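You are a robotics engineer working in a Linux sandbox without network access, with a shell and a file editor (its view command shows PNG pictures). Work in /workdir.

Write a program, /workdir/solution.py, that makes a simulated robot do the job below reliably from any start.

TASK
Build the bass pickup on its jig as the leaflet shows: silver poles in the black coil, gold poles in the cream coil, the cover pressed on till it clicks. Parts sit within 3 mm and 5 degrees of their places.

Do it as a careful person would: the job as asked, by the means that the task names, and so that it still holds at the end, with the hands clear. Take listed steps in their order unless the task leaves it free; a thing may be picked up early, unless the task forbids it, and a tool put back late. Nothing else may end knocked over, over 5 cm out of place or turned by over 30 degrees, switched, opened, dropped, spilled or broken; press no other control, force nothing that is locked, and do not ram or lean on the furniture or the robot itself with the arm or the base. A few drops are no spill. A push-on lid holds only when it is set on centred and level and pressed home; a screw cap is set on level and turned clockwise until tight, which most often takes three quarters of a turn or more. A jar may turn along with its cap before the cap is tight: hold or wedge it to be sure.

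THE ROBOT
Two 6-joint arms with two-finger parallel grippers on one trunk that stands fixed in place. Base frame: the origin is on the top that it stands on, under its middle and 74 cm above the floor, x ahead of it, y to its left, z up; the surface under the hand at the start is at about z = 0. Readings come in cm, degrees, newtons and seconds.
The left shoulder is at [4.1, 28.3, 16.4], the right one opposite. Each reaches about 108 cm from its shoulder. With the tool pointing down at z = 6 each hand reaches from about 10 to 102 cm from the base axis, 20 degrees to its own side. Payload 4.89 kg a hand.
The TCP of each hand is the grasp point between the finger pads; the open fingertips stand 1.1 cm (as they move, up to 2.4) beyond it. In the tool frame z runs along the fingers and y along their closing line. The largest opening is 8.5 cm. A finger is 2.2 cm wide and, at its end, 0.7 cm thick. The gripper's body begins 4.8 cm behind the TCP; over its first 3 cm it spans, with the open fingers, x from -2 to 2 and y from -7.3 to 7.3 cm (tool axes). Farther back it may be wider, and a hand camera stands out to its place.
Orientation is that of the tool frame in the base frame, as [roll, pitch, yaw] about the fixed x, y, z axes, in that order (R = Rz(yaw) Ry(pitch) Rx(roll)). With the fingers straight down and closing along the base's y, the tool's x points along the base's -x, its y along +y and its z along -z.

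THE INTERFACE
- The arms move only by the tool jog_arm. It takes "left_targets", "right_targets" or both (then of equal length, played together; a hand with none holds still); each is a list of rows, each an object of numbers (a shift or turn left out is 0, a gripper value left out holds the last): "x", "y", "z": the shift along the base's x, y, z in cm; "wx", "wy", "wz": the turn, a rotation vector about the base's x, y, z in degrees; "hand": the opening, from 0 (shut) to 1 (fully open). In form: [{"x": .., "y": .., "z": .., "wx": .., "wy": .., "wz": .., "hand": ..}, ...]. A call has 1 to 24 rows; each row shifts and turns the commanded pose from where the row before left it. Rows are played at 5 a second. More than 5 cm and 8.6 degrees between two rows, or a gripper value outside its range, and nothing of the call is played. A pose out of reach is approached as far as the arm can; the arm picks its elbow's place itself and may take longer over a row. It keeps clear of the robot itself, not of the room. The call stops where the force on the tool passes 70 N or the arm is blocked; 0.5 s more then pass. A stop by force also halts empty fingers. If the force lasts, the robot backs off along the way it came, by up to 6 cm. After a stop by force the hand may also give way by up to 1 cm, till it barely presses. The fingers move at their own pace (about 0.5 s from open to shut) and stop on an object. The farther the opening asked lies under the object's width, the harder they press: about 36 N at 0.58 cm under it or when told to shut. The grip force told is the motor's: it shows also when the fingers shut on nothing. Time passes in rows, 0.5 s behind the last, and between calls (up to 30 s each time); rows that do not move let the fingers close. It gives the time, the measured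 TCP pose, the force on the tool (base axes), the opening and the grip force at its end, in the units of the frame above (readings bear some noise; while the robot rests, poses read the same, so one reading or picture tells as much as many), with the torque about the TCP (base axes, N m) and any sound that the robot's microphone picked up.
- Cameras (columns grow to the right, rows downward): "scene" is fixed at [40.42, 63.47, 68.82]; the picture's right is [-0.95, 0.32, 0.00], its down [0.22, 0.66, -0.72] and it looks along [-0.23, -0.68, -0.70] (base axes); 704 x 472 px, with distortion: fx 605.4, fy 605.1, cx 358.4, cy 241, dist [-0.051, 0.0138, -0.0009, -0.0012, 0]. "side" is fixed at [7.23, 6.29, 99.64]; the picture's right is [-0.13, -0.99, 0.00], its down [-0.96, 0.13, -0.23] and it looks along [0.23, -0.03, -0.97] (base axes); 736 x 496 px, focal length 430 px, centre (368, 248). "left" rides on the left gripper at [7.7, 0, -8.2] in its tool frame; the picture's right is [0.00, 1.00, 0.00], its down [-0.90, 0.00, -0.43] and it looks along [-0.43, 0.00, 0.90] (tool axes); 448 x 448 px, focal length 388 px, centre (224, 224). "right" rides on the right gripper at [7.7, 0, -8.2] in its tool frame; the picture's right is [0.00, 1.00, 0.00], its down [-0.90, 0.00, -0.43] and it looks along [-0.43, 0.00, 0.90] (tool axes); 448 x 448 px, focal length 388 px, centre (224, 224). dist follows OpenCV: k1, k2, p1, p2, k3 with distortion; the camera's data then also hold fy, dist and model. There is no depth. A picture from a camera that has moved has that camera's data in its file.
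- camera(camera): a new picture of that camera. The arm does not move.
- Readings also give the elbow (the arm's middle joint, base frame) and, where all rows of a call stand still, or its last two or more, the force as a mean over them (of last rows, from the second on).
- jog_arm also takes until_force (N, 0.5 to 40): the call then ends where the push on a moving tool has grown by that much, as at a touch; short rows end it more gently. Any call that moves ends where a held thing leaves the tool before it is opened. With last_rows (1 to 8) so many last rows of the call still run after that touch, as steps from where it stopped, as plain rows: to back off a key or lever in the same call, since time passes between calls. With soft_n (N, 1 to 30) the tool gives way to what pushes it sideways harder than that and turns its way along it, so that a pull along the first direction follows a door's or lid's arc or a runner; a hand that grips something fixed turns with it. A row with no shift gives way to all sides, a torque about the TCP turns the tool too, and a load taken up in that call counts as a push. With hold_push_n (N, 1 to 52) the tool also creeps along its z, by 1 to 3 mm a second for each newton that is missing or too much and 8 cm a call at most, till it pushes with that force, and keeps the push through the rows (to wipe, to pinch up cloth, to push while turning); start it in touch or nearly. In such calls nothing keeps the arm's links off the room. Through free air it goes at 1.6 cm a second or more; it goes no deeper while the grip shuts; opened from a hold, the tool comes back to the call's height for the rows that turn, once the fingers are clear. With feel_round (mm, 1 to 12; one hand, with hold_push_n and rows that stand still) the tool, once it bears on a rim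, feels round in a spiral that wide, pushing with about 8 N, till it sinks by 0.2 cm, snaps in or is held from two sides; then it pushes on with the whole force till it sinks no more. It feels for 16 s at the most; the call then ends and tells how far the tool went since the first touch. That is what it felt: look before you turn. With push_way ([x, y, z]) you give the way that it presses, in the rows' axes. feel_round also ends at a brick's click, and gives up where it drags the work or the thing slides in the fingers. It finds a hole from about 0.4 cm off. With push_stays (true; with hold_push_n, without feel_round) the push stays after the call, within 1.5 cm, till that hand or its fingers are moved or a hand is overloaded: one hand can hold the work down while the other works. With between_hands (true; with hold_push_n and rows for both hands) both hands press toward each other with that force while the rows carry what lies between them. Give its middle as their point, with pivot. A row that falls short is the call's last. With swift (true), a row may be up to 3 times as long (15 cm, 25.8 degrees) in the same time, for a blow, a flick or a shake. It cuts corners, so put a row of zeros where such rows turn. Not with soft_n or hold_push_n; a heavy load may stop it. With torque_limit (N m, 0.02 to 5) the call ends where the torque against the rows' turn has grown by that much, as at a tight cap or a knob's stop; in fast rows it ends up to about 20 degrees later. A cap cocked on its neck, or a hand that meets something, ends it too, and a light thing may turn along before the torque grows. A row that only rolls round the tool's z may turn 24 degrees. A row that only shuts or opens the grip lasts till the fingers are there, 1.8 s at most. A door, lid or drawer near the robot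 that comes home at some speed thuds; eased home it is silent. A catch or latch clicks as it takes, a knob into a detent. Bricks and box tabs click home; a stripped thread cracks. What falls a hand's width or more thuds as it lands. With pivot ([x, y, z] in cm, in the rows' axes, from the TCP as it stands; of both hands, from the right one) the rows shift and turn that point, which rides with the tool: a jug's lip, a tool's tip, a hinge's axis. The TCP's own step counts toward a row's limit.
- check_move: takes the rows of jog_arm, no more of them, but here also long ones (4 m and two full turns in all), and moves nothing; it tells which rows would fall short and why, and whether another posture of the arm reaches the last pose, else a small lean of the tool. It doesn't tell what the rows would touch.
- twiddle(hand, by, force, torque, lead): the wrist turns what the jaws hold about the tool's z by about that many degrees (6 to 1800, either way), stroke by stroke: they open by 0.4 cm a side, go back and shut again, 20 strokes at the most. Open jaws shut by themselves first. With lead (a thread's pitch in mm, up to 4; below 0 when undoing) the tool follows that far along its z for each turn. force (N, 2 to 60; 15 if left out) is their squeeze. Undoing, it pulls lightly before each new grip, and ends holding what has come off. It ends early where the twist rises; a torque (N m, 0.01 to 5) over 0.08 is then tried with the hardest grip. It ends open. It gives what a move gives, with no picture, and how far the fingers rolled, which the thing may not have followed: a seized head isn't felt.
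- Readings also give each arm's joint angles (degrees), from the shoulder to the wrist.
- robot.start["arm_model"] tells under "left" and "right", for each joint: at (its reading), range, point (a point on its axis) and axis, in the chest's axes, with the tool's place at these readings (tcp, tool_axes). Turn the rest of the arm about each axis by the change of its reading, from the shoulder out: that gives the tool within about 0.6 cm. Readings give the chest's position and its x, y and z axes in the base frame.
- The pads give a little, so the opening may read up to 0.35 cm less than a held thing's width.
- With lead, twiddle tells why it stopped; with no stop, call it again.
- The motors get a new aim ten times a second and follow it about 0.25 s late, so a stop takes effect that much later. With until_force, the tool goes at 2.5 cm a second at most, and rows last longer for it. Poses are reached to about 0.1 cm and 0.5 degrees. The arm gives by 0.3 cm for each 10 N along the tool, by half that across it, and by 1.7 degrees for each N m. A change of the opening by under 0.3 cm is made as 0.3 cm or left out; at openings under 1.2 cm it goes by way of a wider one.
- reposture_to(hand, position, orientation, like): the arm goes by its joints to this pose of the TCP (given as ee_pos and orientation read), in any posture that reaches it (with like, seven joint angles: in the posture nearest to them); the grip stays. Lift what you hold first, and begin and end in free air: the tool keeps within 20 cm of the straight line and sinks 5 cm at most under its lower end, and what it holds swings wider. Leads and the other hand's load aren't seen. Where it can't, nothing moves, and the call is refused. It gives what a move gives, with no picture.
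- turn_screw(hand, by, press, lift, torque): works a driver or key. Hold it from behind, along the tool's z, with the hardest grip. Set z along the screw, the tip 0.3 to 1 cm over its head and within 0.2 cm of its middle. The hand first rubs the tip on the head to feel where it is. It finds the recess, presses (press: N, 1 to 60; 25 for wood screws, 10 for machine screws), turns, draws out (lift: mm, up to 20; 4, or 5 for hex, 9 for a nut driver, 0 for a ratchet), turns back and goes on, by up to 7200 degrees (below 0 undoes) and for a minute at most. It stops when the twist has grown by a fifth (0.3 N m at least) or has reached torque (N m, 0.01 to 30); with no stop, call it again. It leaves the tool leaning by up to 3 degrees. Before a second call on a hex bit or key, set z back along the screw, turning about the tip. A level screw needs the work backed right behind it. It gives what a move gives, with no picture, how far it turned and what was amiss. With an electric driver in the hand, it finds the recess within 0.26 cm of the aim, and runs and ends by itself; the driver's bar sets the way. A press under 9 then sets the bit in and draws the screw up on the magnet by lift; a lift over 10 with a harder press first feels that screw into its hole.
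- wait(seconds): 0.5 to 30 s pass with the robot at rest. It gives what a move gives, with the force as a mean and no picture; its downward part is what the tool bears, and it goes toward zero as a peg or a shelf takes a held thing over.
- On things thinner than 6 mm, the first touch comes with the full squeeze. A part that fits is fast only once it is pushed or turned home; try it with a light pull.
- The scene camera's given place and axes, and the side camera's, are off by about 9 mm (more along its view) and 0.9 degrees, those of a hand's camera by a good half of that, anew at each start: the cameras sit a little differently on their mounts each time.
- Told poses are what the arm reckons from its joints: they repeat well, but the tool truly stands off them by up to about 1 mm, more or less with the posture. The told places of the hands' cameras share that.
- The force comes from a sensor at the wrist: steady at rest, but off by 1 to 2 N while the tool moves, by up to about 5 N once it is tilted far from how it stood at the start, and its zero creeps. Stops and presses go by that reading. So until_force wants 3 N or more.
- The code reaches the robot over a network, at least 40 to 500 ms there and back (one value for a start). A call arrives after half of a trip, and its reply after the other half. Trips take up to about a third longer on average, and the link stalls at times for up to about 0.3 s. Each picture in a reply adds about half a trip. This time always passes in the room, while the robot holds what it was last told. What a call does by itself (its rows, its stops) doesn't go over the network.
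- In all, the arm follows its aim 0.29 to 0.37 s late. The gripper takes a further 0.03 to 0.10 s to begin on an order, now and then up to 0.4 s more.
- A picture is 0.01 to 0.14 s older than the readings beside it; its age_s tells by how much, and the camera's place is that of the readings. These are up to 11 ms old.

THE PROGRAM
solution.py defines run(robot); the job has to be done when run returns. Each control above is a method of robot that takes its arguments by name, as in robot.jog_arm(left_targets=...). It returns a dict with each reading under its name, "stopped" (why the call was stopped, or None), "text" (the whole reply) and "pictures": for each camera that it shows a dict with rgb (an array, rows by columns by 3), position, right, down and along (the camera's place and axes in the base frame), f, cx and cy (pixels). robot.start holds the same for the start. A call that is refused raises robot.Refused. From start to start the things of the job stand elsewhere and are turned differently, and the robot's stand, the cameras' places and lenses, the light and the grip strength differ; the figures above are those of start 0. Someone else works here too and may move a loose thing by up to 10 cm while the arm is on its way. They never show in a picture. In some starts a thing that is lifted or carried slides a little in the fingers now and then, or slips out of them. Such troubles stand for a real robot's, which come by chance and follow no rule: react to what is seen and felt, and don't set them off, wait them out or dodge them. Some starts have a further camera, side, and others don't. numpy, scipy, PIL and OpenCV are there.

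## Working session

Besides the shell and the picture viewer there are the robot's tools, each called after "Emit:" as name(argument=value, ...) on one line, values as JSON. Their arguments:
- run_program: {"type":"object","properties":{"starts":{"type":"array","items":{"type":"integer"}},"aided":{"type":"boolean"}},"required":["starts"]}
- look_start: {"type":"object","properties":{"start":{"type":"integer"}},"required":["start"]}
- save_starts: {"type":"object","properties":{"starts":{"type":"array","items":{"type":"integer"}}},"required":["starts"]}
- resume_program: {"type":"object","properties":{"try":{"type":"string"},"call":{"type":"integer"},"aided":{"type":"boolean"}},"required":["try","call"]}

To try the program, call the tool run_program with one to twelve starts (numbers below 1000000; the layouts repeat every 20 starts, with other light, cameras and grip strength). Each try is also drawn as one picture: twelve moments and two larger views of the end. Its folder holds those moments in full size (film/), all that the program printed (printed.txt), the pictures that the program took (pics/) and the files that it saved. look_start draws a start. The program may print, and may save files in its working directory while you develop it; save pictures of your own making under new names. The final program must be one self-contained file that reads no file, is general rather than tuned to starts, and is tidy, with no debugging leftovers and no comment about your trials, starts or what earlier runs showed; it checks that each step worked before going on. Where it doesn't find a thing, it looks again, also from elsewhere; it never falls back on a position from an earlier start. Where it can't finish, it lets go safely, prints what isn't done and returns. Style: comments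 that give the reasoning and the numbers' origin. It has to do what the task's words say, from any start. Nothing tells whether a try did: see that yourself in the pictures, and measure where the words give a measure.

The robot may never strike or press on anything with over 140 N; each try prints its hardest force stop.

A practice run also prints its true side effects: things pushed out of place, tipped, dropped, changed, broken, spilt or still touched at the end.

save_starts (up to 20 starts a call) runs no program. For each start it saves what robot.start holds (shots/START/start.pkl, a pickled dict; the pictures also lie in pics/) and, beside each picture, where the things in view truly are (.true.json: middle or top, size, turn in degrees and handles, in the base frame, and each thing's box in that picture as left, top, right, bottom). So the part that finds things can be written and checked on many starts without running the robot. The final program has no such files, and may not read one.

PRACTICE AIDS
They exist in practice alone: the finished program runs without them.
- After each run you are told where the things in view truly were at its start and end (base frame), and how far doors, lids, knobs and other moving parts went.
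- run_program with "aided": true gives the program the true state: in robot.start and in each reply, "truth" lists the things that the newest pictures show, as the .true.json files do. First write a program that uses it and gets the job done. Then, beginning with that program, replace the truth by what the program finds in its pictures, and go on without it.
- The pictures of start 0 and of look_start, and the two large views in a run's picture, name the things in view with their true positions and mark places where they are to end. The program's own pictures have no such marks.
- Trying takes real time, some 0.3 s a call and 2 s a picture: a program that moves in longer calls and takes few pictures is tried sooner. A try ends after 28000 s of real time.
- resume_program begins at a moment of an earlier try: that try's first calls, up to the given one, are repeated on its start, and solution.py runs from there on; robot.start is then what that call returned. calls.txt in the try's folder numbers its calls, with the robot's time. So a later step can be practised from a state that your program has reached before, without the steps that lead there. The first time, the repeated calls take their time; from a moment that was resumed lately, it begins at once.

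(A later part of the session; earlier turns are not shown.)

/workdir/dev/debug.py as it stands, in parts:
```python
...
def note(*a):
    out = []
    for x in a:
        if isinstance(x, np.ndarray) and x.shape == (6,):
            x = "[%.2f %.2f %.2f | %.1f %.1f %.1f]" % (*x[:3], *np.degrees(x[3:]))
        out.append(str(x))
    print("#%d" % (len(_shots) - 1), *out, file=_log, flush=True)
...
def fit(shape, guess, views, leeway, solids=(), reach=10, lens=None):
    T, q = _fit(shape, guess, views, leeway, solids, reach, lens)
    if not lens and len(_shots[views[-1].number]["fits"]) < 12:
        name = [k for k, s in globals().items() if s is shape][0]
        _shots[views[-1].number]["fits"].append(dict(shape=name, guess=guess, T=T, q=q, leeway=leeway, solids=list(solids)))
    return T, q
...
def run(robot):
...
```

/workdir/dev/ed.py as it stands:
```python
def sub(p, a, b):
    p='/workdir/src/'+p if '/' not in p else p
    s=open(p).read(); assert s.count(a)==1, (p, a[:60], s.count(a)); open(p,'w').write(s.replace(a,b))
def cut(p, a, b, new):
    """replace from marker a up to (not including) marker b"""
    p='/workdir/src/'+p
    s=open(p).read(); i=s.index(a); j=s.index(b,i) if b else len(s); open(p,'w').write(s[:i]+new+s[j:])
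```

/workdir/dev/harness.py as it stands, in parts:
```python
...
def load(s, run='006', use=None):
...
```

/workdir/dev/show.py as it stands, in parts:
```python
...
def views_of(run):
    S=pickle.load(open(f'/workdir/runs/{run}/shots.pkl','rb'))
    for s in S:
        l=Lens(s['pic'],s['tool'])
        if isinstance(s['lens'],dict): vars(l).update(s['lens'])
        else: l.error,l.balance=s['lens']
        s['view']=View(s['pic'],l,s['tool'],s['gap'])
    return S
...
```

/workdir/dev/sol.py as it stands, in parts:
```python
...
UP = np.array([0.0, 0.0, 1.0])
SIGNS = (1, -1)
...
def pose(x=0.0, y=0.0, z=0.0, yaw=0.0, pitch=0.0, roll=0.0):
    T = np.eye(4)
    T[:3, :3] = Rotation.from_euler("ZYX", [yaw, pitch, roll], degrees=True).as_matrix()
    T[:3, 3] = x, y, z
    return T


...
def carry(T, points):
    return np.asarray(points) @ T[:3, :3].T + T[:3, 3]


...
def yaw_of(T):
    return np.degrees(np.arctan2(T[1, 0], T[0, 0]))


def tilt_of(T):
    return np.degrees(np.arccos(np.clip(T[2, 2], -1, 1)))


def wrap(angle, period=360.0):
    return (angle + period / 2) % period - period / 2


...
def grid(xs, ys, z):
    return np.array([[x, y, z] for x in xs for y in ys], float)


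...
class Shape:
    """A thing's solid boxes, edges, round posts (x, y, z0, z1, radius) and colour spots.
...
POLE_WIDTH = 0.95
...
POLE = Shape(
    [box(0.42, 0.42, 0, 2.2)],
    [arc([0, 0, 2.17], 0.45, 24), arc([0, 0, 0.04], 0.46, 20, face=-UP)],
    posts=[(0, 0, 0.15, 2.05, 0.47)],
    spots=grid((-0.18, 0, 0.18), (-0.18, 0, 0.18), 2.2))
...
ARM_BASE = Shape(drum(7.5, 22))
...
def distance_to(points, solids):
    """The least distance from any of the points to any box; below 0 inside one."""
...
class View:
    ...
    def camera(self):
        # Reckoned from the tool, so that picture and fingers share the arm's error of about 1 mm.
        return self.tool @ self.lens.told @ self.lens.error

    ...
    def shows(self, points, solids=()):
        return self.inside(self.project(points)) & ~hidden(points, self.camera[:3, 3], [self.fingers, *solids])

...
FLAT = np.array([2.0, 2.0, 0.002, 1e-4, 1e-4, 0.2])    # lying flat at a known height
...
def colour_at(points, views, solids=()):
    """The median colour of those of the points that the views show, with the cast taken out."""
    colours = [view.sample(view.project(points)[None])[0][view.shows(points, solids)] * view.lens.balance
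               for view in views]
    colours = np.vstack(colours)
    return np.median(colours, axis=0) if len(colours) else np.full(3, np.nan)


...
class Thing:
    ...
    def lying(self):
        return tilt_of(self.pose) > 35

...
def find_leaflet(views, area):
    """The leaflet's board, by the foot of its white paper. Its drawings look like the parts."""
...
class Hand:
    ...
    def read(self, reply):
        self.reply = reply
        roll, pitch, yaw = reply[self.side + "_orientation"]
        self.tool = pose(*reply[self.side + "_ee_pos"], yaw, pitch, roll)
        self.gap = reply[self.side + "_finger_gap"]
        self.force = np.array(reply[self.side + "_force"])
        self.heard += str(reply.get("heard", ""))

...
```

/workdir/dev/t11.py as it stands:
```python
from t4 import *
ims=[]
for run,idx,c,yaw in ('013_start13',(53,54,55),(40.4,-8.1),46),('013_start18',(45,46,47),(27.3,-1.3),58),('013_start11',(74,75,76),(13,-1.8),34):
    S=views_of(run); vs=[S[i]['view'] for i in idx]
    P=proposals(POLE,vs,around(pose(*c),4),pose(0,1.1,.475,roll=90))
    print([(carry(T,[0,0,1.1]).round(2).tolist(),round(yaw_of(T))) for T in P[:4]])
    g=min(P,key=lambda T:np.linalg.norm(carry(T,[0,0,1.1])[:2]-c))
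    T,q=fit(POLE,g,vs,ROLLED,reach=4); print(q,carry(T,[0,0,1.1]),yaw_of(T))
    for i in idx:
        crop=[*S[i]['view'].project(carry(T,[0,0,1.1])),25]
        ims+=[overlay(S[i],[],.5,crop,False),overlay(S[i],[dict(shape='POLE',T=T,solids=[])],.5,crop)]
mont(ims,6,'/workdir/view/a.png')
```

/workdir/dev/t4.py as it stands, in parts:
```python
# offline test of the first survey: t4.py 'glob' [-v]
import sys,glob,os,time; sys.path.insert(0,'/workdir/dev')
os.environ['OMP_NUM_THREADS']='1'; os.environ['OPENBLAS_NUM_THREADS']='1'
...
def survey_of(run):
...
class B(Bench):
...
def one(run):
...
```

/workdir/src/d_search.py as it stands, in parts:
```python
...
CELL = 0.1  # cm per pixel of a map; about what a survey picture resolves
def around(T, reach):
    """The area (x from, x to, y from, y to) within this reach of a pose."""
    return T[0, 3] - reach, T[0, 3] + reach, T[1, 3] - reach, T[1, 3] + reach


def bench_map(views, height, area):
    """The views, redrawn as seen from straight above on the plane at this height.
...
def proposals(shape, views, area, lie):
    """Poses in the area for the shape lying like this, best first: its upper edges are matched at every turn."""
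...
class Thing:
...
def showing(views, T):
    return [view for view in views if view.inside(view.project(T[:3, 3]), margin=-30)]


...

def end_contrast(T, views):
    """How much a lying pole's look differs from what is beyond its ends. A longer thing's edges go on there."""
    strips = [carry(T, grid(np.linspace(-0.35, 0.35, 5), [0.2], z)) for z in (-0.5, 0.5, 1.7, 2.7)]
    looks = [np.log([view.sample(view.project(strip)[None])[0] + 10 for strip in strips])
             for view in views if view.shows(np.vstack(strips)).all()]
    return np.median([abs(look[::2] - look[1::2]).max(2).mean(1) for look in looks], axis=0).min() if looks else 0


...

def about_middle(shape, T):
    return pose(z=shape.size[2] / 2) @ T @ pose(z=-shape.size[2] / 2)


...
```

View /tmp/a.png

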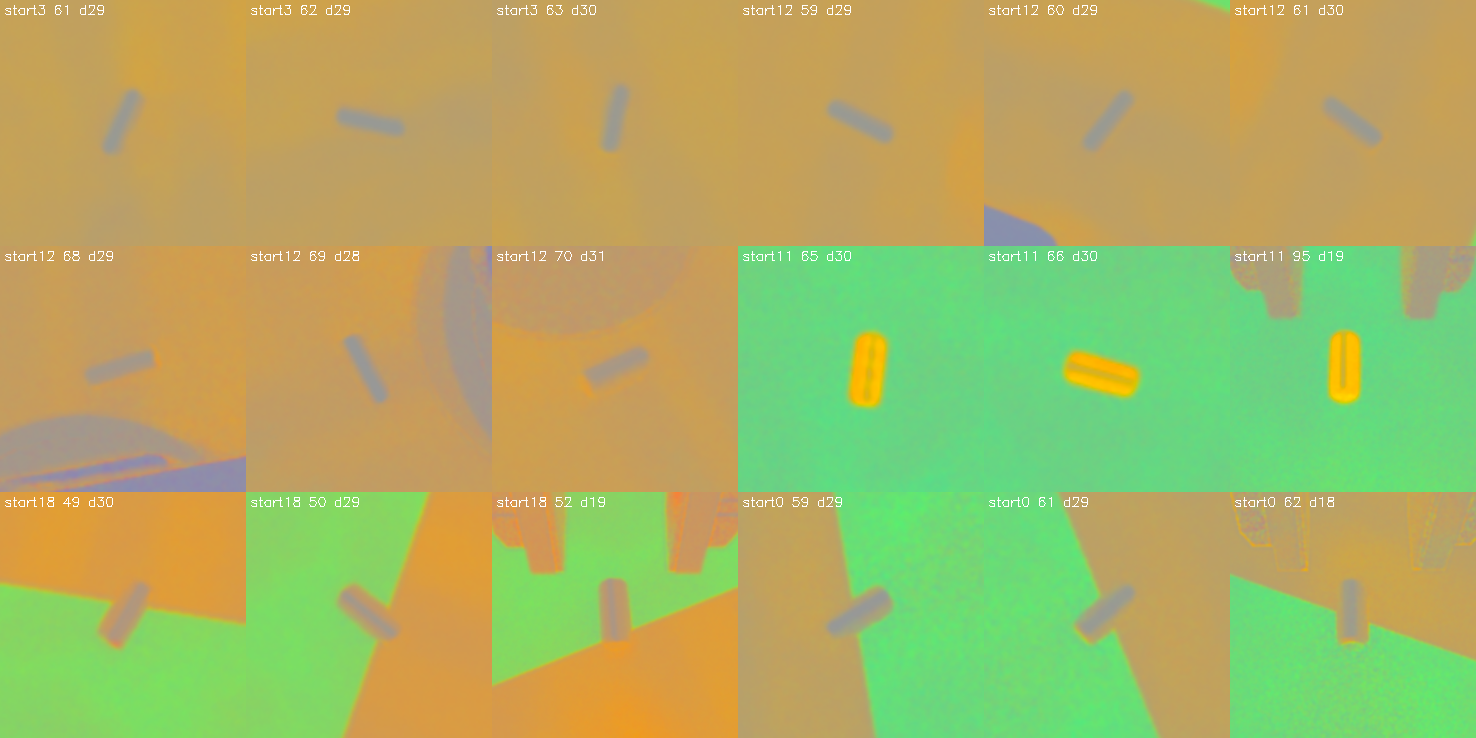

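```bash
cd /workdir && cp -r src dev/src_v3 && cat > /tmp/e.py <<'EOF'
import sys; sys.path.insert(0,'/workdir/dev')
from ed import *
cut('d_search.py','def end_contrast','def about_middle','''def bars(views, area, ground):
    """Poses of poles that may lie on the ground of this height, clearest first.

    A lying pole mirrors its surroundings and has a streak of glare, so its edges mislead. But its
    tint differs from that on all four sides of it, in light as in shadow.
    """
    cells, _, colours = bench_map(views, ground + 0.65, area)  # between its axis and its top
    logs = np.log(colours + 0.03).astype(np.float32)
    tints = cv2.GaussianBlur(logs - 0.85 * logs.mean(2, keepdims=True), (0, 0), 1.0)
    inside = [(-0.9, 0), (0.9, 0), (-0.6, 0), (0.6, 0), (-0.6, 0), (0.6, 0)]
    outside = [(-1.3, 0), (1.3, 0), (-0.6, 0.65), (0.6, 0.65), (-0.6, -0.65), (0.6, -0.65)]

    def tint_at(yaw, x, y):
        dx, dy, _ = carry(pose(yaw=yaw), [x, y, 0]) / CELL
        return cv2.warpAffine(tints, np.array([[1, 0, -dy], [0, 1, -dx]]), tints.shape[1::-1],
                              borderMode=cv2.BORDER_REPLICATE)

    best, best_yaw = np.zeros(tints.shape[:2]), np.zeros(tints.shape[:2])
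    for yaw in range(0, 180, 6):
        inner, outer = (np.array([tint_at(yaw, *spot) for spot in spots]) for spots in (inside, outside))
        steps = np.linalg.norm(inner - outer, axis=3)
        uneven = np.linalg.norm(inner - inner.mean(0), axis=3).max(0)
        # The weakest side says whether it is a pole at all; the mean of the ends centres it.
        score = np.sqrt(np.maximum(steps.min(0) - uneven, 0) * steps.mean(0))
        best_yaw[score > best] = yaw
        best = np.maximum(best, score)
    peaks = np.argwhere((best == ndimage.maximum_filter(best, int(2.0 / CELL))) & (best > 0.05))
    return [(best[at], pose(*cells[at][:2], ground + POLE_WIDTH / 2, best_yaw[at] + 90, roll=90) @ pose(z=-1.1))
            for at in sorted(map(tuple, peaks), key=lambda at: -best[at])]


def find_strayed_poles(views, area, known):
    """Poles that lie on their side, on the bench or on top of a thing, or that stand on top of one."""
    x0, x1, y0, y1 = area
    solids, found = [thing.solid for thing in known], []
    grounds = [(T[2, 3] + high[2], around(T, 8)) for T, boxes in solids for low, high in boxes[:2]
               if high[2] < 3 and (high - low)[:2].min() > 2 and x0 < T[0, 3] < x1 and y0 < T[1, 3] < y1]
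    for ground, patch in [(0, area), *grounds]:
        standing = [fit(POLE, T, showing(views, T), FLAT, solids, reach=4)
                    for T in proposals(POLE, views, patch, pose(z=ground))[:12] if ground and len(showing(views, T)) > 1]
        for quality, T in [(quality, T) for T, quality in standing if quality > 0.5] + bars(views, patch, ground):
            axis = carry(T, np.outer([1.1, 0.4, 1.8], UP))
            borne = not ground or distance_to([[*axis[0, :2], ground]], solids) < 0.05
            if borne and distance_to(axis, solids) > 0.3:
                note("strayed?", round(ground, 1), round(quality, 2), axis[0].round(2), len(showing(views, T)), round(tilt_of(T)), round(yaw_of(T)))
                found.append(Thing("strayed pole", POLE, T))
    return found


''')
EOF
python3 /tmp/e.py; bash dev/build.sh dev/debug.py; sed -n 1,40p dev/t4.py
```

```text
# offline test of the first survey: t4.py 'glob' [-v]
import sys,glob,os,time; sys.path.insert(0,'/workdir/dev')
os.environ['OMP_NUM_THREADS']='1'; os.environ['OPENBLAS_NUM_THREADS']='1'
from show import *
import multiprocessing as mp
cv2.setNumThreads(1)
np.set_printoptions(precision=2, suppress=True, linewidth=200)
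sol.note=lambda *a:None
def survey_of(run):
    S=views_of(run)
    n=int(open(f'/workdir/runs/{run}/notes.txt').readline().split()[0][1:])+1
    S=S[:n]
    wide=[s['view'] for s in S if s['view'].camera[2,3]>24.5]
    truth={}
    for s in S:
        for t in s['truth'] or []: truth[t['name'],round(t['centre'][0]),round(t['centre'][1])]=t
    jig=find_jig([s['view'] for s in S[:4]])
    jig,q=fit(JIG,jig,[s['view'] for s in S],JIG_LEEWAY,reach=6)
    return S,wide,list(truth.values()),jig
class B(Bench):
    def __init__(s,jig): s.tall=[Thing("mast", MAST, pose())]; s.built=[Thing('jig',JIG,jig)]; s.loose=[]
def one(run):
    S,views,truth,jig=survey_of(run); b=B(jig); t0=time.time()
    b.tall+=filter(None,[find_leaflet(views,(-6,60,-40,40))])
    b.take_stock(views,b.area)
    used=set(); out=[]; Q={}
    for f in b.loose:
        if f.name in('magnet rest','plate rest','rack'): continue
        mid=carry(f.pose,[0,0,f.shape.size[2]/2])
        i=min(range(len(truth)),key=lambda i:np.linalg.norm(np.array(truth[i]['centre'])-mid))
        near=truth[i]; d=np.linalg.norm(np.array(near['centre'])-mid)
        q=agreement(f.shape,f.pose,views,b.solids(f.pose,f))
        if d<.6 and f.name.split()[-1] in near['name']:
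            used.add(i); k=f.name.split()[-1]; Q[k]=min(Q.get(k,1),q)
            if f.name.split()[0] not in near['name']: out.append('colour')
            if d>.3: out.append('%s d%.2f'%(f.name,d))
        else: out.append('FALSE(%s %.2f at %s near %s %.1f)'%(f.name,q,mid.round(1),near['name'],d))
    out+=['MISSED(%s %s)'%(t['name'],t['centre']) for i,t in enumerate(truth) if i not in used and any(k in t['name'] for k in('pole piece','coil','bass','bar m','base plate'))]
    out+=['no '+n for n in('rack','plate rest') if not any(t.name==n for t in b.loose)]
    if len(b.tall)<2: out.append('NO LEAFLET')
```

```bash
cd /workdir && sed -i "s/    def __init__(s,jig): s.tall=\[Thing(\"mast\", MAST, pose())\];/    def __init__(s,jig):\n        import types; s.hands=[types.SimpleNamespace(base=np.array([4.1,28.3*k])) for k in SIGNS]; s.tall=[Thing(\"mast\", MAST, pose())];/" dev/t4.py && cat > dev/t10.py <<'EOF'
# strayed poles: every group of far views, with the known things taken from the truth
from t4 import *
import pickle
SH={'pole piece':('POLE',1.1),'bar magnet':('MAGNET',.3),'coil':('COIL',.65),'base plate':('PLATE',.8),'bass cover':('COVER',1.1),'magnet rest':('MAGNET_REST',.5),'plate rest':('PLATE_REST',.7),'pole rack':('RACK',.65)}
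def one(run):
    S=views_of(run); groups=[]; n0=int(open(f'/workdir/runs/{run}/notes.txt').readline().split()[0][1:])+1
    cache=f'/tmp/fixed_{run}.pkl'
    if not os.path.exists(cache):
        _,views,truth,jig=survey_of(run); l=find_leaflet(views,(-6,60,-40,40))
        pickle.dump((jig,l and (l.pose,l.shape.boxes)),open(cache,'wb'))
    jig,l=pickle.load(open(cache,'rb')); b=B(jig)
    fixed=b.tall+b.built+([Thing('l',Shape(l[1]),l[0])] if l else [])+[Thing('b',ARM_BASE,pose(4.1,28.3*s)) for s in SIGNS]
    last=-9
    for i,s in enumerate(S):
        if i>=n0 and s['view'].camera[2,3]>24.5:
            if i!=last+1: groups.append([])
            groups[-1].append(i); last=i
    out=[]
    groups=[h for g in groups for h in ([g] if len(g)<=3 else [g[:3],g[3:13]] if len(g)%10==3 else [g[:10]])]
    for g in groups[:int(os.environ.get('N',7))]:
        vs=[S[i]['view'] for i in g]
        T={}
        for i in g:
            for t in S[i]['truth'] or []: T[t['name'],round(t['centre'][0]),round(t['centre'][1])]=t
        known=list(fixed); lying=[]
        for t in T.values():
            for k,(sh,h) in SH.items():
                if k in t['name']:
                    if sh=='POLE' and (45<t.get('tilt',0)<135 or 1.5<t['centre'][2]<3.4): lying.append(np.array(t['centre']))
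                    else: known.append(Thing(k,getattr(sol,sh),pose(*t['centre'][:2],t['centre'][2]-h,t['yaw'])))
        v=vs[0]; c=v.camera[:3,3]+v.camera[:3,2]*(-v.camera[2,3]/v.camera[2,2])
        area=around(pose(*c),14) if len(vs)<=3 else b.area
        log=[]; sol.note=lambda *a:log.append(a); t0=time.time()
        f=find_strayed_poles(vs,area,known)
        tr=['%.2f d%.2f t%d'%(a[2],min(np.linalg.norm(a[3]-l) for l in lying),a[5]) for a in log if any(np.linalg.norm(a[3]-l)<.6 for l in lying)]
        gh=sorted([(float(a[2]),float(a[1]),a[3].round(1).tolist(),a[4],a[5]) for a in log if not any(np.linalg.norm(a[3]-l)<.6 for l in lying)],reverse=True)
        inside=[l.tolist() for l in lying if area[0]<l[0]<area[1] and area[2]<l[1]<area[3]]
        if inside or gh: out.append('%s #%d %dv %.0fs lying %s true %s ghosts %s'%(run,g[0],len(vs),time.time()-t0,inside,tr,[x for x in gh[:3]]))
    return '\n'.join(out)
if __name__=='__main__':
    runs=sorted(p.split('/')[-2] for pat in sys.argv[1:] for p in glob.glob('/workdir/runs/'+pat+'/shots.pkl'))
    with mp.Pool(2) as P:
        for r in P.imap(one,runs):
            if r: print(r)
EOF
cd dev && time timeout 550 python3 t10.py '014*' '013_start1[138]' 2>&1 | tail -70
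```

```text
013_start11 #25 3v 1s lying [] true [] ghosts [(0.51, 1.0, [30.9, 15.4, 2.1], 3, 0), (0.17, 0.0, [17.6, 34.6, 0.5], 3, 90), (0.1, 0.0, [39.4, 34.2, 0.5], 3, 90)]
013_start11 #69 3v 1s lying [[10.7, 7.3, 0.5]] true ['0.39 d0.05 t90'] ghosts [(0.14, 0.0, [3.1, -5.5, 0.5], 3, 90), (0.13, 0.0, [6.6, -3.4, 0.5], 3, 90), (0.12, 0.0, [-2.7, 18.6, 0.5], 3, 90)]
013_start11 #74 3v 1s lying [[13.0, -1.8, 0.5]] true ['0.69 d0.21 t90'] ghosts [(0.13, 0.0, [14.6, -3.7, 0.5], 3, 90), (0.09, 0.0, [-0.3, -6.7, 0.5], 3, 90), (0.05, 0.0, [22.9, 14.4, 0.5], 3, 90)]
013_start11 #81 10v 11s lying [[13.0, -1.8, 0.5]] true ['0.32 d0.21 t90'] ghosts [(0.56, 1.4, [30.5, -25.8, 2.4], 3, 0), (0.55, 2.4, [31.5, -8.0, 3.5], 5, 0), (0.51, 2.2, [17.1, -6.7, 3.2], 3, 0)]
013_start11 #102 3v 1s lying [] true [] ghosts [(0.15, 0.0, [27.3, -48.8, 0.5], 2, 90), (0.1, 0.0, [25.7, -47.5, 0.5], 3, 90), (0.08, 0.0, [27.8, -27.1, 0.5], 3, 90)]
013_start11 #105 10v 13s lying [[13.0, -1.8, 0.5]] true ['0.30 d0.21 t90'] ghosts [(0.54, 2.6, [29.1, -7.6, 3.6], 4, 0), (0.52, 2.4, [31.6, -7.9, 3.5], 5, 0), (0.34, 0.0, [46.4, -43.9, 0.5], 1, 90)]
013_start11 #116 10v 14s lying [[13.0, -1.8, 0.5]] true ['0.30 d0.21 t90'] ghosts [(0.54, 2.2, [18.0, -9.5, 3.2], 4, 0), (0.52, 2.2, [16.3, -8.8, 3.2], 4, 0), (0.33, 0.0, [46.4, -43.8, 0.5], 1, 90)]
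013_start13 #25 3v 4s lying [] true [] ghosts [(0.6, 1.4, [40.5, 2.3, 2.4], 3, 0), (0.55, 1.0, [34.8, 15.0, 2.1], 3, 0), (0.51, 1.4, [41.7, 8.6, 2.4], 3, 0)]
013_start13 #53 3v 5s lying [[40.4, -8.1, 0.5]] true ['0.41 d0.13 t90'] ghosts [(0.54, 2.2, [37.5, -17.1, 3.2], 3, 0), (0.52, 2.2, [37.5, -17.7, 2.6], 3, 90), (0.46, 2.2, [35.1, -17.8, 2.6], 3, 90)]
013_start13 #64 10v 12s lying [[40.4, -8.1, 0.5]] true ['0.37 d0.10 t90'] ghosts [(0.62, 2.3, [31.7, 8.9, 3.4], 6, 0), (0.57, 2.6, [30.4, 9.0, 3.6], 6, 0), (0.56, 1.4, [30.8, -9.3, 2.4], 6, 0)]
013_start18 #25 3v 2s lying [] true [] ghosts [(0.06, 0.0, [18.8, 32.5, 0.5], 2, 90)]
013_start18 #45 3v 5s lying [[27.3, -1.3, 0.5]] true ['0.43 d0.15 t90'] ghosts [(0.59, 4.6, [21.0, 6.0, 5.6], 3, 0), (0.59, 4.6, [21.0, 6.0, 5.6], 3, 0), (0.58, 4.6, [18.2, -0.0, 5.6], 3, 0)]
013_start18 #62 3v 1s lying [] true [] ghosts [(0.41, 0.0, [23.7, 18.4, 0.5], 3, 90), (0.19, 0.0, [3.5, 45.4, 0.5], 3, 90), (0.14, 0.0, [15.9, 40.6, 0.5], 3, 90)]
013_start18 #69 10v 14s lying [[27.3, -1.3, 0.5]] true ['0.38 d0.02 t90'] ghosts [(0.59, 4.6, [20.9, 4.0, 5.6], 5, 0), (0.59, 4.6, [20.9, 4.0, 5.6], 5, 0), (0.56, 4.6, [21.0, 5.8, 5.6], 5, 0)]
013_start18 #81 2v 1s lying [] true [] ghosts [(0.12, 0.0, [7.2, 0.4, 0.5], 2, 90), (0.12, 0.0, [-15.0, 1.2, 0.5], 2, 90), (0.09, 0.0, [-17.4, -25.7, 0.5], 2, 90)]
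013_start18 #101 3v 1s lying [] true [] ghosts [(0.11, 0.0, [-16.2, -26.3, 0.5], 3, 90), (0.06, 0.0, [7.3, -1.4, 0.5], 3, 90), (0.06, 0.0, [-16.9, -24.1, 0.5], 3, 90)]
013_start18 #104 10v 14s lying [[27.3, -1.3, 0.5]] true ['0.35 d0.02 t90'] ghosts [(0.58, 2.2, [30.6, -9.1, 3.2], 6, 0), (0.54, 1.4, [20.3, -9.0, 2.4], 7, 0), (0.53, 4.6, [21.0, 5.8, 5.6], 5, 0)]
014_start0 #22 3v 2s lying [] true [] ghosts [(0.53, 0.5, [46.1, 19.0, 1.6], 3, 0), (0.18, 1.0, [35.2, 23.5, 1.5], 3, 90), (0.18, 0.0, [21.2, 28.4, 0.5], 3, 90)]
014_start0 #30 3v 1s lying [] true [] ghosts [(0.18, 0.0, [23.5, 32.7, 0.5], 3, 90), (0.17, 1.0, [35.2, 23.5, 1.5], 3, 90), (0.13, 0.0, [19.4, 28.4, 0.5], 3, 90)]
014_start0 #45 3v 5s lying [[32.5, -5.0, 0.5]] true ['0.44 d0.06 t90'] ghosts [(0.68, 1.0, [27.2, 8.4, 2.1], 3, 0), (0.52, 1.4, [21.5, -9.4, 2.4], 3, 0), (0.4, 4.6, [24.4, 6.1, 5.0], 3, 90)]
014_start0 #59 3v 4s lying [[15.5, 2.6, 0.5]] true ['0.26 d0.15 t90'] ghosts [(0.26, 4.6, [23.1, 3.1, 5.0], 3, 90), (0.26, 4.6, [23.1, 3.1, 5.0], 3, 90), (0.25, 4.6, [23.1, 4.7, 5.0], 3, 90)]
014_start0 #63 3v 4s lying [[15.5, 2.6, 0.5]] true ['0.28 d0.11 t90'] ghosts [(0.35, 4.6, [23.3, 3.0, 5.0], 3, 90), (0.35, 4.6, [23.3, 3.0, 5.0], 3, 90), (0.34, 4.6, [25.7, 4.9, 5.0], 3, 90)]
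014_start0 #68 3v 5s lying [[32.5, -5.0, 0.5]] true ['0.43 d0.13 t90'] ghosts [(0.5, 1.0, [27.9, 8.9, 2.1], 3, 0), (0.32, 1.4, [22.4, -20.7, 1.8], 3, 90), (0.17, 4.6, [23.4, 3.0, 5.0], 3, 90)]
014_start0 #73 3v 4s lying [] true [] ghosts [(0.51, 4.6, [26.0, 5.8, 5.6], 3, 0), (0.51, 4.6, [26.0, 5.8, 5.6], 3, 0), (0.51, 4.6, [26.0, 4.0, 5.6], 3, 0)]
014_start11 #25 3v 1s lying [] true [] ghosts [(0.14, 0.0, [17.5, 34.8, 0.5], 3, 90), (0.1, 0.0, [40.3, 34.3, 0.5], 3, 90), (0.09, 0.0, [16.9, 32.9, 0.5], 3, 90)]
014_start11 #65 3v 1s lying [[42.8, -17.7, 0.5]] true ['0.46 d0.07 t90'] ghosts [(0.52, 1.4, [30.8, -18.0, 2.4], 3, 0), (0.32, 1.4, [26.9, -26.2, 1.8], 1, 90), (0.25, 1.4, [25.8, -23.9, 1.8], 3, 90)]
014_start11 #74 3v 6s lying [[42.8, -17.7, 0.5], [29.3, -15.9, 2.4]] true ['0.37 d0.11 t90', '0.82 d0.08 t0'] ghosts [(0.69, 2.2, [13.4, -8.4, 3.2], 3, 0), (0.55, 2.2, [15.0, -9.1, 3.2], 3, 0), (0.27, 2.2, [11.3, -8.1, 2.6], 3, 90)]
014_start11 #78 3v 2s lying [[42.8, -17.7, 0.5], [29.3, -15.9, 2.4]] true ['0.45 d0.08 t90', '0.93 d0.09 t0'] ghosts [(0.54, 1.4, [30.8, -21.1, 2.4], 3, 0), (0.53, 1.4, [30.8, -18.0, 2.4], 3, 0), (0.52, 1.4, [27.4, -23.4, 2.4], 3, 0)]
014_start11 #82 3v 1s lying [] true [] ghosts [(0.22, 0.0, [32.2, 15.9, 0.5], 3, 90), (0.16, 0.0, [32.2, 37.5, 0.5], 3, 90), (0.14, 0.0, [33.2, 39.7, 0.5], 3, 90)]
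014_start11 #85 10v 12s lying [[42.8, -17.7, 0.5], [29.3, -15.9, 2.4]] true ['0.36 d0.12 t90', '0.85 d0.09 t0'] ghosts [(0.59, 2.4, [31.6, -8.0, 3.5], 5, 0), (0.55, 1.0, [27.5, -8.9, 2.1], 6, 0), (0.54, 2.2, [18.8, -7.4, 3.2], 4, 0)]
014_start11 #97 3v 5s lying [] true [] ghosts [(0.51, 1.0, [32.9, -6.8, 2.1], 3, 0), (0.22, 4.6, [28.8, -3.9, 5.0], 3, 90), (0.22, 4.6, [28.8, -3.9, 5.0], 3, 90)]
014_start12 #25 3v 2s lying [] true [] ghosts [(0.56, 1.4, [25.5, 32.2, 2.4], 3, 0), (0.55, 1.0, [32.8, 28.6, 2.1], 3, 0), (0.3, 1.4, [18.2, 30.4, 1.8], 3, 90)]
014_start12 #30 3v 2s lying [] true [] ghosts [(0.18, 1.0, [31.5, 24.6, 1.5], 3, 90), (0.18, 0.0, [20.0, 38.1, 0.5], 3, 90), (0.17, 1.0, [32.0, 29.6, 1.5], 3, 90)]
014_start12 #39 3v 2s lying [] true [] ghosts [(0.25, 1.4, [26.1, 34.5, 1.8], 3, 90), (0.17, 1.0, [31.4, 24.7, 1.5], 3, 90), (0.16, 1.4, [29.7, 35.1, 1.8], 3, 90)]
014_start12 #59 3v 4s lying [[10.5, -1.7, 0.5]] true ['0.21 d0.02 t90'] ghosts [(0.61, 0.9, [22.1, 13.3, 2.0], 3, 0), (0.51, 1.4, [20.9, -7.8, 2.4], 3, 0), (0.49, 4.6, [25.7, 7.8, 5.0], 3, 90)]
014_start12 #63 3v 3s lying [] true [] ghosts [(0.59, 4.6, [26.0, 5.3, 5.6], 3, 0), (0.59, 4.6, [26.0, 5.3, 5.6], 3, 0), (0.52, 4.6, [25.5, 9.5, 5.6], 3, 0)]
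014_start12 #68 3v 1s lying [[0.9, 6.7, 0.5], [10.5, -1.7, 0.5]] true ['0.23 d0.10 t90', '0.22 d0.05 t90'] ghosts [(0.2, 0.0, [-2.0, 18.5, 0.5], 3, 90), (0.12, 0.0, [2.6, -5.6, 0.5], 3, 90), (0.12, 0.0, [-2.9, 17.0, 0.5], 3, 90)]
014_start12 #78 10v 14s lying [[0.9, 6.7, 0.5], [10.5, -1.7, 0.5]] true ['0.23 d0.04 t90', '0.19 d0.12 t90'] ghosts [(0.64, 2.2, [2.6, -10.4, 3.2], 2, 0), (0.61, 2.2, [4.3, -10.3, 3.2], 3, 0), (0.57, 4.6, [24.0, 12.3, 5.6], 5, 0)]
014_start13 #25 3v 5s lying [] true [] ghosts [(0.53, 1.4, [40.6, 6.4, 2.4], 3, 0), (0.53, 1.4, [40.4, 4.7, 2.4], 3, 0), (0.52, 1.4, [40.5, 2.3, 2.4], 3, 0)]
014_start13 #48 3v 6s lying [[29.7, -6.0, 0.5]] true ['0.44 d0.08 t90'] ghosts [(0.58, 2.2, [35.0, -17.8, 2.6], 2, 90), (0.57, 4.6, [31.0, 5.7, 5.6], 3, 0), (0.57, 4.6, [31.0, 5.7, 5.6], 3, 0)]
014_start13 #53 3v 6s lying [[29.7, -6.0, 0.5], [35.3, -6.0, 0.5]] true ['0.42 d0.07 t90', '0.42 d0.07 t90'] ghosts [(0.54, 2.2, [37.5, -14.9, 3.2], 3, 0), (0.28, 2.2, [33.7, -11.8, 2.6], 3, 90), (0.27, 2.2, [39.2, -19.4, 2.6], 2, 90)]
014_start13 #58 3v 5s lying [[29.7, -6.0, 0.5]] true ['0.40 d0.15 t90'] ghosts [(0.61, 4.6, [31.2, 4.1, 5.6], 3, 0), (0.61, 4.6, [31.2, 4.1, 5.6], 3, 0), (0.6, 1.0, [27.8, 10.0, 2.1], 3, 0)]
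014_start13 #73 10v 15s lying [[29.7, -6.0, 0.5]] true ['0.38 d0.10 t90'] ghosts [(0.6, 1.4, [30.8, -9.4, 2.4], 6, 0), (0.57, 2.4, [31.7, 9.0, 3.5], 6, 0), (0.55, 1.0, [33.1, 9.8, 2.1], 6, 0)]
014_start18 #25 3v 2s lying [] true [] ghosts [(0.13, 0.0, [19.3, 33.2, 0.5], 3, 90), (0.11, 0.0, [21.2, 37.0, 0.5], 3, 90)]
014_start18 #49 3v 2s lying [[29.0, -22.4, 0.5]] true ['0.28 d0.08 t90'] ghosts [(0.52, 2.2, [27.5, -12.6, 3.2], 3, 0), (0.51, 1.4, [20.5, -19.6, 2.4], 3, 0), (0.28, 2.2, [28.0, -5.7, 2.6], 3, 90)]
014_start18 #54 3v 5s lying [] true [] ghosts [(0.67, 4.6, [19.3, 2.3, 5.6], 3, 0), (0.61, 1.0, [17.4, -2.9, 2.1], 3, 0), (0.54, 4.6, [22.0, -0.3, 5.6], 3, 0)]
014_start18 #59 3v 5s lying [] true [] ghosts [(0.56, 2.6, [20.1, -1.9, 3.6], 3, 0), (0.55, 4.6, [21.0, 6.0, 5.6], 3, 0), (0.55, 4.6, [21.0, 6.0, 5.6], 3, 0)]
014_start18 #64 3v 6s lying [[23.3, -11.0, 0.5]] true ['0.45 d0.09 t90'] ghosts [(0.52, 4.6, [21.0, 0.1, 5.6], 3, 0), (0.52, 4.6, [21.0, 0.1, 5.6], 3, 0), (0.51, 2.2, [29.9, -11.1, 3.2], 3, 0)]
014_start18 #79 10v 15s lying [[23.3, -11.0, 0.5]] true ['0.37 d0.02 t90'] ghosts [(0.59, 2.2, [30.6, -9.1, 3.2], 6, 0), (0.59, 2.2, [30.4, -10.9, 3.2], 5, 0), (0.58, 4.6, [21.0, 2.2, 5.6], 4, 0)]
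014_start3 #25 3v 1s lying [] true [] ghosts [(0.16, 0.0, [23.8, 24.6, 0.5], 3, 90), (0.13, 0.0, [27.0, 29.0, 0.5], 3, 90), (0.11, 0.0, [51.4, 22.6, 0.5], 3, 90)]
014_start3 #42 3v 5s lying [] true [] ghosts [(0.62, 2.6, [27.7, 2.8, 3.6], 3, 0), (0.59, 1.0, [27.0, 3.9, 2.1], 3, 0), (0.53, 4.6, [28.4, -6.2, 5.6], 3, 0)]
014_start3 #47 3v 2s lying [] true [] ghosts [(0.62, 1.4, [41.5, 21.9, 2.4], 3, 0), (0.57, 1.4, [36.9, 19.4, 2.4], 3, 0), (0.54, 1.4, [40.0, 21.1, 2.4], 3, 0)]
014_start3 #61 3v 4s lying [[13.5, 4.9, 0.5]] true ['0.22 d0.08 t90'] ghosts [(0.39, 4.6, [28.5, -1.8, 5.0], 3, 90), (0.34, 4.6, [30.6, 0.2, 5.0], 3, 90), (0.28, 4.6, [30.1, -1.8, 5.0], 3, 90)]
014_start3 #69 3v 1s lying [] true [] ghosts [(0.12, 0.0, [-16.3, -37.7, 0.5], 3, 90), (0.09, 0.0, [-17.7, -33.5, 0.5], 3, 90), (0.05, 0.0, [0.4, -37.4, 0.5], 3, 90)]
014_start3 #80 10v 15s lying [[13.5, 4.9, 0.5]] true ['0.15 d0.10 t90'] ghosts [(0.57, 1.4, [30.6, -24.7, 2.4], 3, 0), (0.56, 2.2, [12.8, -20.7, 3.2], 3, 0), (0.54, 2.4, [31.6, -8.0, 3.5], 5, 0)]
014_start3 #92 1v 1s lying [] true [] ghosts [(0.2, 0.0, [6.7, 5.6, 0.5], 1, 90), (0.18, 0.0, [4.9, 4.5, 0.5], 1, 90), (0.15, 0.0, [9.0, -17.2, 0.5], 1, 90)]
real	2m55.144s
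user	5m10.771s
sys	0m9.125s
```

```bash
cd /workdir && cat > /tmp/e.py <<'EOF'
import sys; sys.path.insert(0,'/workdir/dev')
from ed import *
sub('d_search.py','''    inside = [(-0.9, 0), (0.9, 0), (-0.6, 0), (0.6, 0), (-0.6, 0), (0.6, 0)]
    outside = [(-1.3, 0), (1.3, 0), (-0.6, 0.65), (0.6, 0.65), (-0.6, -0.65), (0.6, -0.65)]
''','''    sides = list(itertools.product((-0.6, 0, 0.6), (0.65, -0.65)))
    inside, outside = [(-0.9, 0), (0.9, 0)] + [(x, 0) for x, _ in sides], [(-1.3, 0), (1.3, 0)] + sides
''')
sub('d_search.py','''        standing = [fit(POLE, T, showing(views, T), FLAT, solids, reach=4)
                    for T in proposals(POLE, views, patch, pose(z=ground))[:12] if ground and len(showing(views, T)) > 1]
        for quality, T in [(quality, T) for T, quality in standing if quality > 0.5] + bars(views, patch, ground):''','''        standing = []
        for quality, T in bars(views, patch, ground):''')
sub('d_search.py','''round(tilt_of(T)), round(yaw_of(T)))''','''round(tilt_of(T)), T, ground, showing(views, T))''')
EOF
python3 /tmp/e.py; bash dev/build.sh dev/debug.py; cd dev; python3 - <<'EOF'
s=open('t10.py').read()
i=s.index("        tr=['%.2f"); j=s.index("    return '\\n'.join(out)")
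s2=s[:i]+'''        for a in log:
            if a[2]<.13: continue
            T,ground,seen=a[6:9]; per=[]
            for v in seen:
                if not v.shows(a[3][None]+[0,0,.6],[k.solid for k in known])[0]: continue
                c=[q for q,U in bars([v],around(pose(*a[3]),2.5),ground) if np.linalg.norm(carry(U,[0,0,1.1])-a[3])<.5 and abs(wrap(yaw_of(U)-yaw_of(T),180))<20]
                per.append(round(float(max(c+[0])),2))
            col=colour_at(carry(T,grid([-.15,0,.15],[.2],0)+np.array([0,0,1.1]))[None].repeat(1,0)[0],seen)
            out.append('%s %.2f med %.2f %s g%.1f at %s rb %.2f rg %.2f g %.2f %s #%d'%('TRUE ' if any(np.linalg.norm(a[3]-l)<.6 for l in lying) else 'ghost',a[2],np.median(per) if per else 0,per,ground,a[3].round(1),np.log(col[0]/col[2]),np.log(col[0]/col[1]),col[1],run[2:],g[0]))
'''+s[j:]
open('t11.py','w').write(s2)
EOF
time timeout 570 python3 t11.py '014*' '013_start1[138]' > /tmp/o.txt 2>&1; grep TRUE /tmp/o.txt | sort -k4 -n | head -50; grep -c ghost /tmp/o.txt; grep ghost /tmp/o.txt | sort -k4 -n -r | head -40
```

```text
TRUE  0.37 med 0.00 [0.0, 0.0, 0.38] g0.0 at [ 42.8 -17.8   0.5] rb 0.77 rg 0.14 g 1.42 4_start11 #74
TRUE  0.15 med 0.17 [0.15, 0.17, 0.17] g0.0 at [13.4  4.9  0.5] rb -0.05 rg -0.01 g 1.49 4_start3 #80
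TRUE  0.19 med 0.19 [0.19] g0.0 at [0.8 6.6 0.5] rb 0.04 rg 0.00 g 1.13 4_start12 #78
TRUE  0.21 med 0.20 [0.26, 0.18, 0.2] g0.0 at [10.5 -1.7  0.5] rb -0.09 rg -0.03 g 1.55 4_start12 #59
TRUE  0.23 med 0.21 [0.25, 0.19, 0.21] g0.0 at [10.5 -1.7  0.5] rb -0.11 rg -0.03 g 1.48 4_start12 #78
TRUE  0.22 med 0.22 [0.18, 0.23, 0.22] g0.0 at [0.9 6.7 0.5] rb 0.04 rg 0.01 g 1.29 4_start12 #68
TRUE  0.22 med 0.22 [0.23, 0.2, 0.22] g0.0 at [13.4  4.8  0.5] rb -0.01 rg 0.01 g 1.26 4_start3 #61
TRUE  0.23 med 0.24 [0.24, 0.2, 0.25] g0.0 at [10.6 -1.7  0.5] rb -0.02 rg -0.03 g 1.45 4_start12 #68
TRUE  0.26 med 0.26 [0.3, 0.26, 0.25] g0.0 at [15.5  2.5  0.5] rb -0.03 rg -0.01 g 1.41 4_start0 #59
TRUE  0.29 med 0.29 [0.28, 0.29, 0.31] g0.0 at [ 28.9 -22.4   0.5] rb -0.07 rg -0.01 g 1.10 4_start18 #49
TRUE  0.28 med 0.30 [0.32, 0.3, 0.26] g0.0 at [15.5  2.5  0.5] rb -0.01 rg -0.01 g 1.23 4_start0 #63
TRUE  0.34 med 0.33 [0.31, 0.35] g0.0 at [ 42.8 -17.8   0.5] rb 0.66 rg 0.21 g 1.17 4_start11 #85
TRUE  0.37 med 0.37 [0.37, 0.0, 0.39] g0.0 at [40.4 -8.2  0.5] rb -0.01 rg 0.00 g 1.24 3_start13 #64
TRUE  0.35 med 0.40 [0.39, 0.39, 0.4, 0.4] g0.0 at [27.3 -1.3  0.5] rb -0.10 rg -0.04 g 1.64 3_start18 #104
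TRUE  0.38 med 0.40 [0.39, 0.4, 0.39, 0.4] g0.0 at [27.3 -1.3  0.5] rb -0.10 rg -0.03 g 1.65 3_start18 #69
TRUE  0.39 med 0.40 [0.31, 0.4, 0.77] g0.0 at [10.7  7.3  0.5] rb 1.07 rg 0.18 g 1.10 3_start11 #69
TRUE  0.43 med 0.40 [0.4, 0.4, 0.46] g0.0 at [27.2 -1.4  0.5] rb -0.08 rg -0.02 g 1.40 3_start18 #45
TRUE  0.38 med 0.41 [0.41, 0.38, 0.42, 0.41] g0.0 at [29.7 -6.1  0.5] rb -0.05 rg -0.01 g 1.46 4_start13 #73
TRUE  0.40 med 0.41 [0.41, 0.41, 0.42] g0.0 at [29.6 -6.   0.5] rb -0.14 rg -0.04 g 2.06 4_start13 #58
TRUE  0.42 med 0.41 [0.39, 0.41, 0.43] g0.0 at [40.4 -8.2  0.5] rb -0.04 rg -0.01 g 1.21 3_start13 #53
TRUE  0.37 med 0.42 [0.37, 0.42, 0.42, 0.47, 0.4] g0.0 at [ 23.3 -11.    0.5] rb -0.16 rg -0.05 g 1.61 4_start18 #79
TRUE  0.42 med 0.42 [0.42, 0.37, 0.44] g0.0 at [35.2 -6.   0.5] rb -0.08 rg -0.03 g 1.62 4_start13 #53
TRUE  0.42 med 0.42 [0.44, 0.42, 0.42] g0.0 at [29.6 -6.   0.5] rb -0.12 rg -0.04 g 1.81 4_start13 #53
TRUE  0.45 med 0.44 [0.42, 0.44, 0.5] g0.0 at [ 23.2 -11.    0.5] rb -0.11 rg -0.02 g 1.34 4_start18 #64
TRUE  0.46 med 0.44 [0.55, 0.41, 0.44] g0.0 at [ 42.9 -17.7   0.5] rb 0.87 rg 0.17 g 1.19 4_start11 #65
TRUE  0.46 med 0.44 [0.56, 0.41, 0.44] g0.0 at [ 42.9 -17.7   0.5] rb 0.85 rg 0.15 g 1.27 4_start11 #78
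TRUE  0.40 med 0.45 [0.63, 0.41, 0.45] g0.0 at [32.6 -4.9  0.5] rb 0.64 rg 0.16 g 1.20 4_start0 #68
TRUE  0.44 med 0.45 [0.47, 0.4, 0.45] g0.0 at [29.7 -6.1  0.5] rb -0.09 rg -0.02 g 1.64 4_start13 #48
TRUE  0.29 med 0.47 [0.52, 0.21, 0.47] g0.0 at [13.2 -1.8  0.5] rb 0.98 rg 0.17 g 1.22 3_start11 #116
TRUE  0.31 med 0.47 [0.49, 0.19, 0.47] g0.0 at [13.2 -1.7  0.5] rb 1.13 rg 0.33 g 0.86 3_start11 #81
TRUE  0.44 med 0.49 [0.52, 0.39, 0.49] g0.0 at [32.5 -5.   0.5] rb 0.63 rg 0.15 g 1.27 4_start0 #45
TRUE  0.30 med 0.50 [0.5, 0.21, 0.52] g0.0 at [13.2 -1.7  0.5] rb 0.90 rg 0.23 g 1.03 3_start11 #105
TRUE  0.68 med 0.78 [0.86, 0.63, 0.78] g0.0 at [13.2 -1.7  0.5] rb 2.20 rg 0.34 g 0.68 3_start11 #74
491
ghost 0.36 med 0.54 [0.66, 0.54, 0.41] g1.0 at [33.  18.6  1.5] rb 0.79 rg 0.34 g 0.68 4_start13 #58
ghost 0.40 med 0.47 [0.49, 0.45] g0.0 at [23.7 18.4  0.5] rb 1.35 rg 0.35 g 0.12 3_start18 #62
ghost 0.22 med 0.39 [0.17, 0.39, 0.43] g0.0 at [32.2 15.9  0.5] rb 0.43 rg -0.14 g 0.40 4_start11 #82
ghost 0.19 med 0.37 [0.37, 0.0, 0.4] g4.5 at [21.9 -0.4  5. ] rb 0.16 rg 0.03 g 1.94 4_start18 #54
ghost 0.34 med 0.35 [0.35] g0.0 at [ 46.4 -43.8   0.5] rb 0.35 rg 0.10 g 1.41 3_start11 #81
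ghost 0.34 med 0.34 [0.34] g0.0 at [ 46.4 -43.9   0.5] rb 0.35 rg 0.10 g 1.41 3_start11 #105
ghost 0.34 med 0.34 [0.34] g0.0 at [ 46.4 -43.8   0.5] rb 0.35 rg 0.10 g 1.33 3_start11 #116
ghost 0.34 med 0.34 [0.34] g0.0 at [ 46.3 -43.8   0.5] rb 0.34 rg 0.10 g 1.42 4_start11 #85
ghost 0.27 med 0.31 [0.31] g4.5 at [19.4  0.8  5. ] rb -0.07 rg -0.01 g 0.37 4_start18 #59
ghost 0.27 med 0.31 [0.31] g4.5 at [19.4  0.8  5. ] rb -0.07 rg -0.01 g 0.37 4_start18 #59
ghost 0.23 med 0.31 [0.25, 0.32, 0.31] g4.5 at [22.9  6.5  5. ] rb 0.04 rg 0.03 g 0.18 4_start0 #59
ghost 0.23 med 0.31 [0.25, 0.32, 0.31] g4.5 at [22.9  6.5  5. ] rb 0.04 rg 0.03 g 0.18 4_start0 #59
ghost 0.29 med 0.29 [0.29] g0.0 at [ 45.3 -38.3   0.5] rb 0.33 rg 0.10 g 1.41 3_start11 #81
ghost 0.23 med 0.28 [0.28] g1.4 at [ 25.  -16.6   1.8] rb -0.13 rg -0.42 g 0.61 4_start11 #78
ghost 0.15 med 0.28 [0.38, 0.28, 0.28] g4.5 at [21.7 -0.3  5. ] rb 0.12 rg 0.02 g 1.66 4_start18 #59
ghost 0.15 med 0.28 [0.38, 0.28, 0.28] g4.5 at [21.7 -0.3  5. ] rb 0.12 rg 0.02 g 1.66 4_start18 #59
ghost 0.14 med 0.28 [0.3, 0.27, 0.28] g4.5 at [31.9 -0.4  5. ] rb 0.08 rg 0.02 g 1.87 4_start13 #58
ghost 0.14 med 0.28 [0.3, 0.27, 0.28] g4.5 at [31.9 -0.4  5. ] rb 0.08 rg 0.02 g 1.87 4_start13 #58
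ghost 0.27 med 0.27 [0.27] g0.0 at [42.8 40.8  0.5] rb -0.04 rg -0.40 g 0.77 4_start12 #78
ghost 0.26 med 0.27 [0.27] g0.0 at [ 45.3 -38.4   0.5] rb 0.32 rg 0.10 g 1.43 3_start11 #105
ghost 0.26 med 0.26 [0.26] g0.0 at [ 45.3 -42.1   0.5] rb 0.32 rg 0.09 g 1.35 3_start11 #116
ghost 0.26 med 0.26 [0.26] g0.0 at [ 44.7 -39.    0.5] rb 0.23 rg 0.09 g 1.36 3_start18 #104
ghost 0.25 med 0.25 [0.25] g0.0 at [47.5 38.9  0.5] rb 0.36 rg 0.10 g 1.21 4_start12 #78
ghost 0.25 med 0.25 [0.25] g0.0 at [ 45.4 -38.7   0.5] rb 0.34 rg 0.10 g 1.18 4_start3 #80
ghost 0.15 med 0.25 [0.27, 0.23] g4.5 at [31.9  6.4  5. ] rb 0.13 rg 0.02 g 1.56 3_start13 #64
ghost 0.15 med 0.25 [0.27, 0.23] g4.5 at [31.9  6.4  5. ] rb 0.13 rg 0.02 g 1.56 3_start13 #64
ghost 0.13 med 0.25 [0.27, 0.0, 0.25] g4.5 at [21.9  6.3  5. ] rb 0.13 rg 0.03 g 1.59 4_start18 #64
ghost 0.13 med 0.25 [0.27, 0.0, 0.25] g4.5 at [21.9  6.3  5. ] rb 0.13 rg 0.03 g 1.59 4_start18 #64
ghost 0.13 med 0.25 [0.25] g0.0 at [ 51.3 -38.1   0.5] rb 0.40 rg 0.12 g 1.24 3_start11 #105
ghost 0.25 med 0.24 [0.24] g0.0 at [ 54.5 -39.5   0.5] rb 0.33 rg 0.10 g 1.36 3_start11 #81
ghost 0.25 med 0.24 [0.24] g0.0 at [ 50.8 -37.9   0.5] rb 0.40 rg 0.12 g 1.23 3_start11 #81
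ghost 0.24 med 0.24 [0.24] g0.0 at [ 51.1 -38.3   0.5] rb 0.42 rg 0.13 g 1.00 4_start3 #80
ghost 0.17 med 0.24 [0.0, 0.24, 0.27] g4.5 at [22.6 -0.4  5. ] rb 0.01 rg -0.01 g 0.22 4_start0 #63
ghost 0.17 med 0.24 [0.0, 0.24, 0.27] g4.5 at [22.6 -0.4  5. ] rb 0.01 rg -0.01 g 0.22 4_start0 #63
ghost 0.15 med 0.24 [0.25, 0.24] g4.5 at [31.9  6.5  5. ] rb 0.12 rg 0.03 g 1.69 4_start13 #73
ghost 0.15 med 0.24 [0.25, 0.24] g4.5 at [31.9  6.5  5. ] rb 0.12 rg 0.03 g 1.69 4_start13 #73
ghost 0.23 med 0.23 [0.23] g0.0 at [ 44.3 -39.9   0.5] rb 0.25 rg 0.09 g 1.18 3_start13 #64
ghost 0.26 med 0.22 [0.44, 0.0] g1.0 at [35.7 13.5  1.5] rb 0.61 rg 0.25 g 1.02 4_start3 #42
ghost 0.22 med 0.22 [0.22] g1.4 at [ 25.  -14.1   1.8] rb 0.13 rg -0.10 g 0.61 4_start11 #78
ghost 0.13 med 0.22 [0.23, 0.21, 0.22] g1.4 at [42.2  8.5  1.8] rb 0.18 rg 0.03 g 1.50 3_start13 #25
real	2m45.237s
user	4m54.253s
sys	0m10.652s
```

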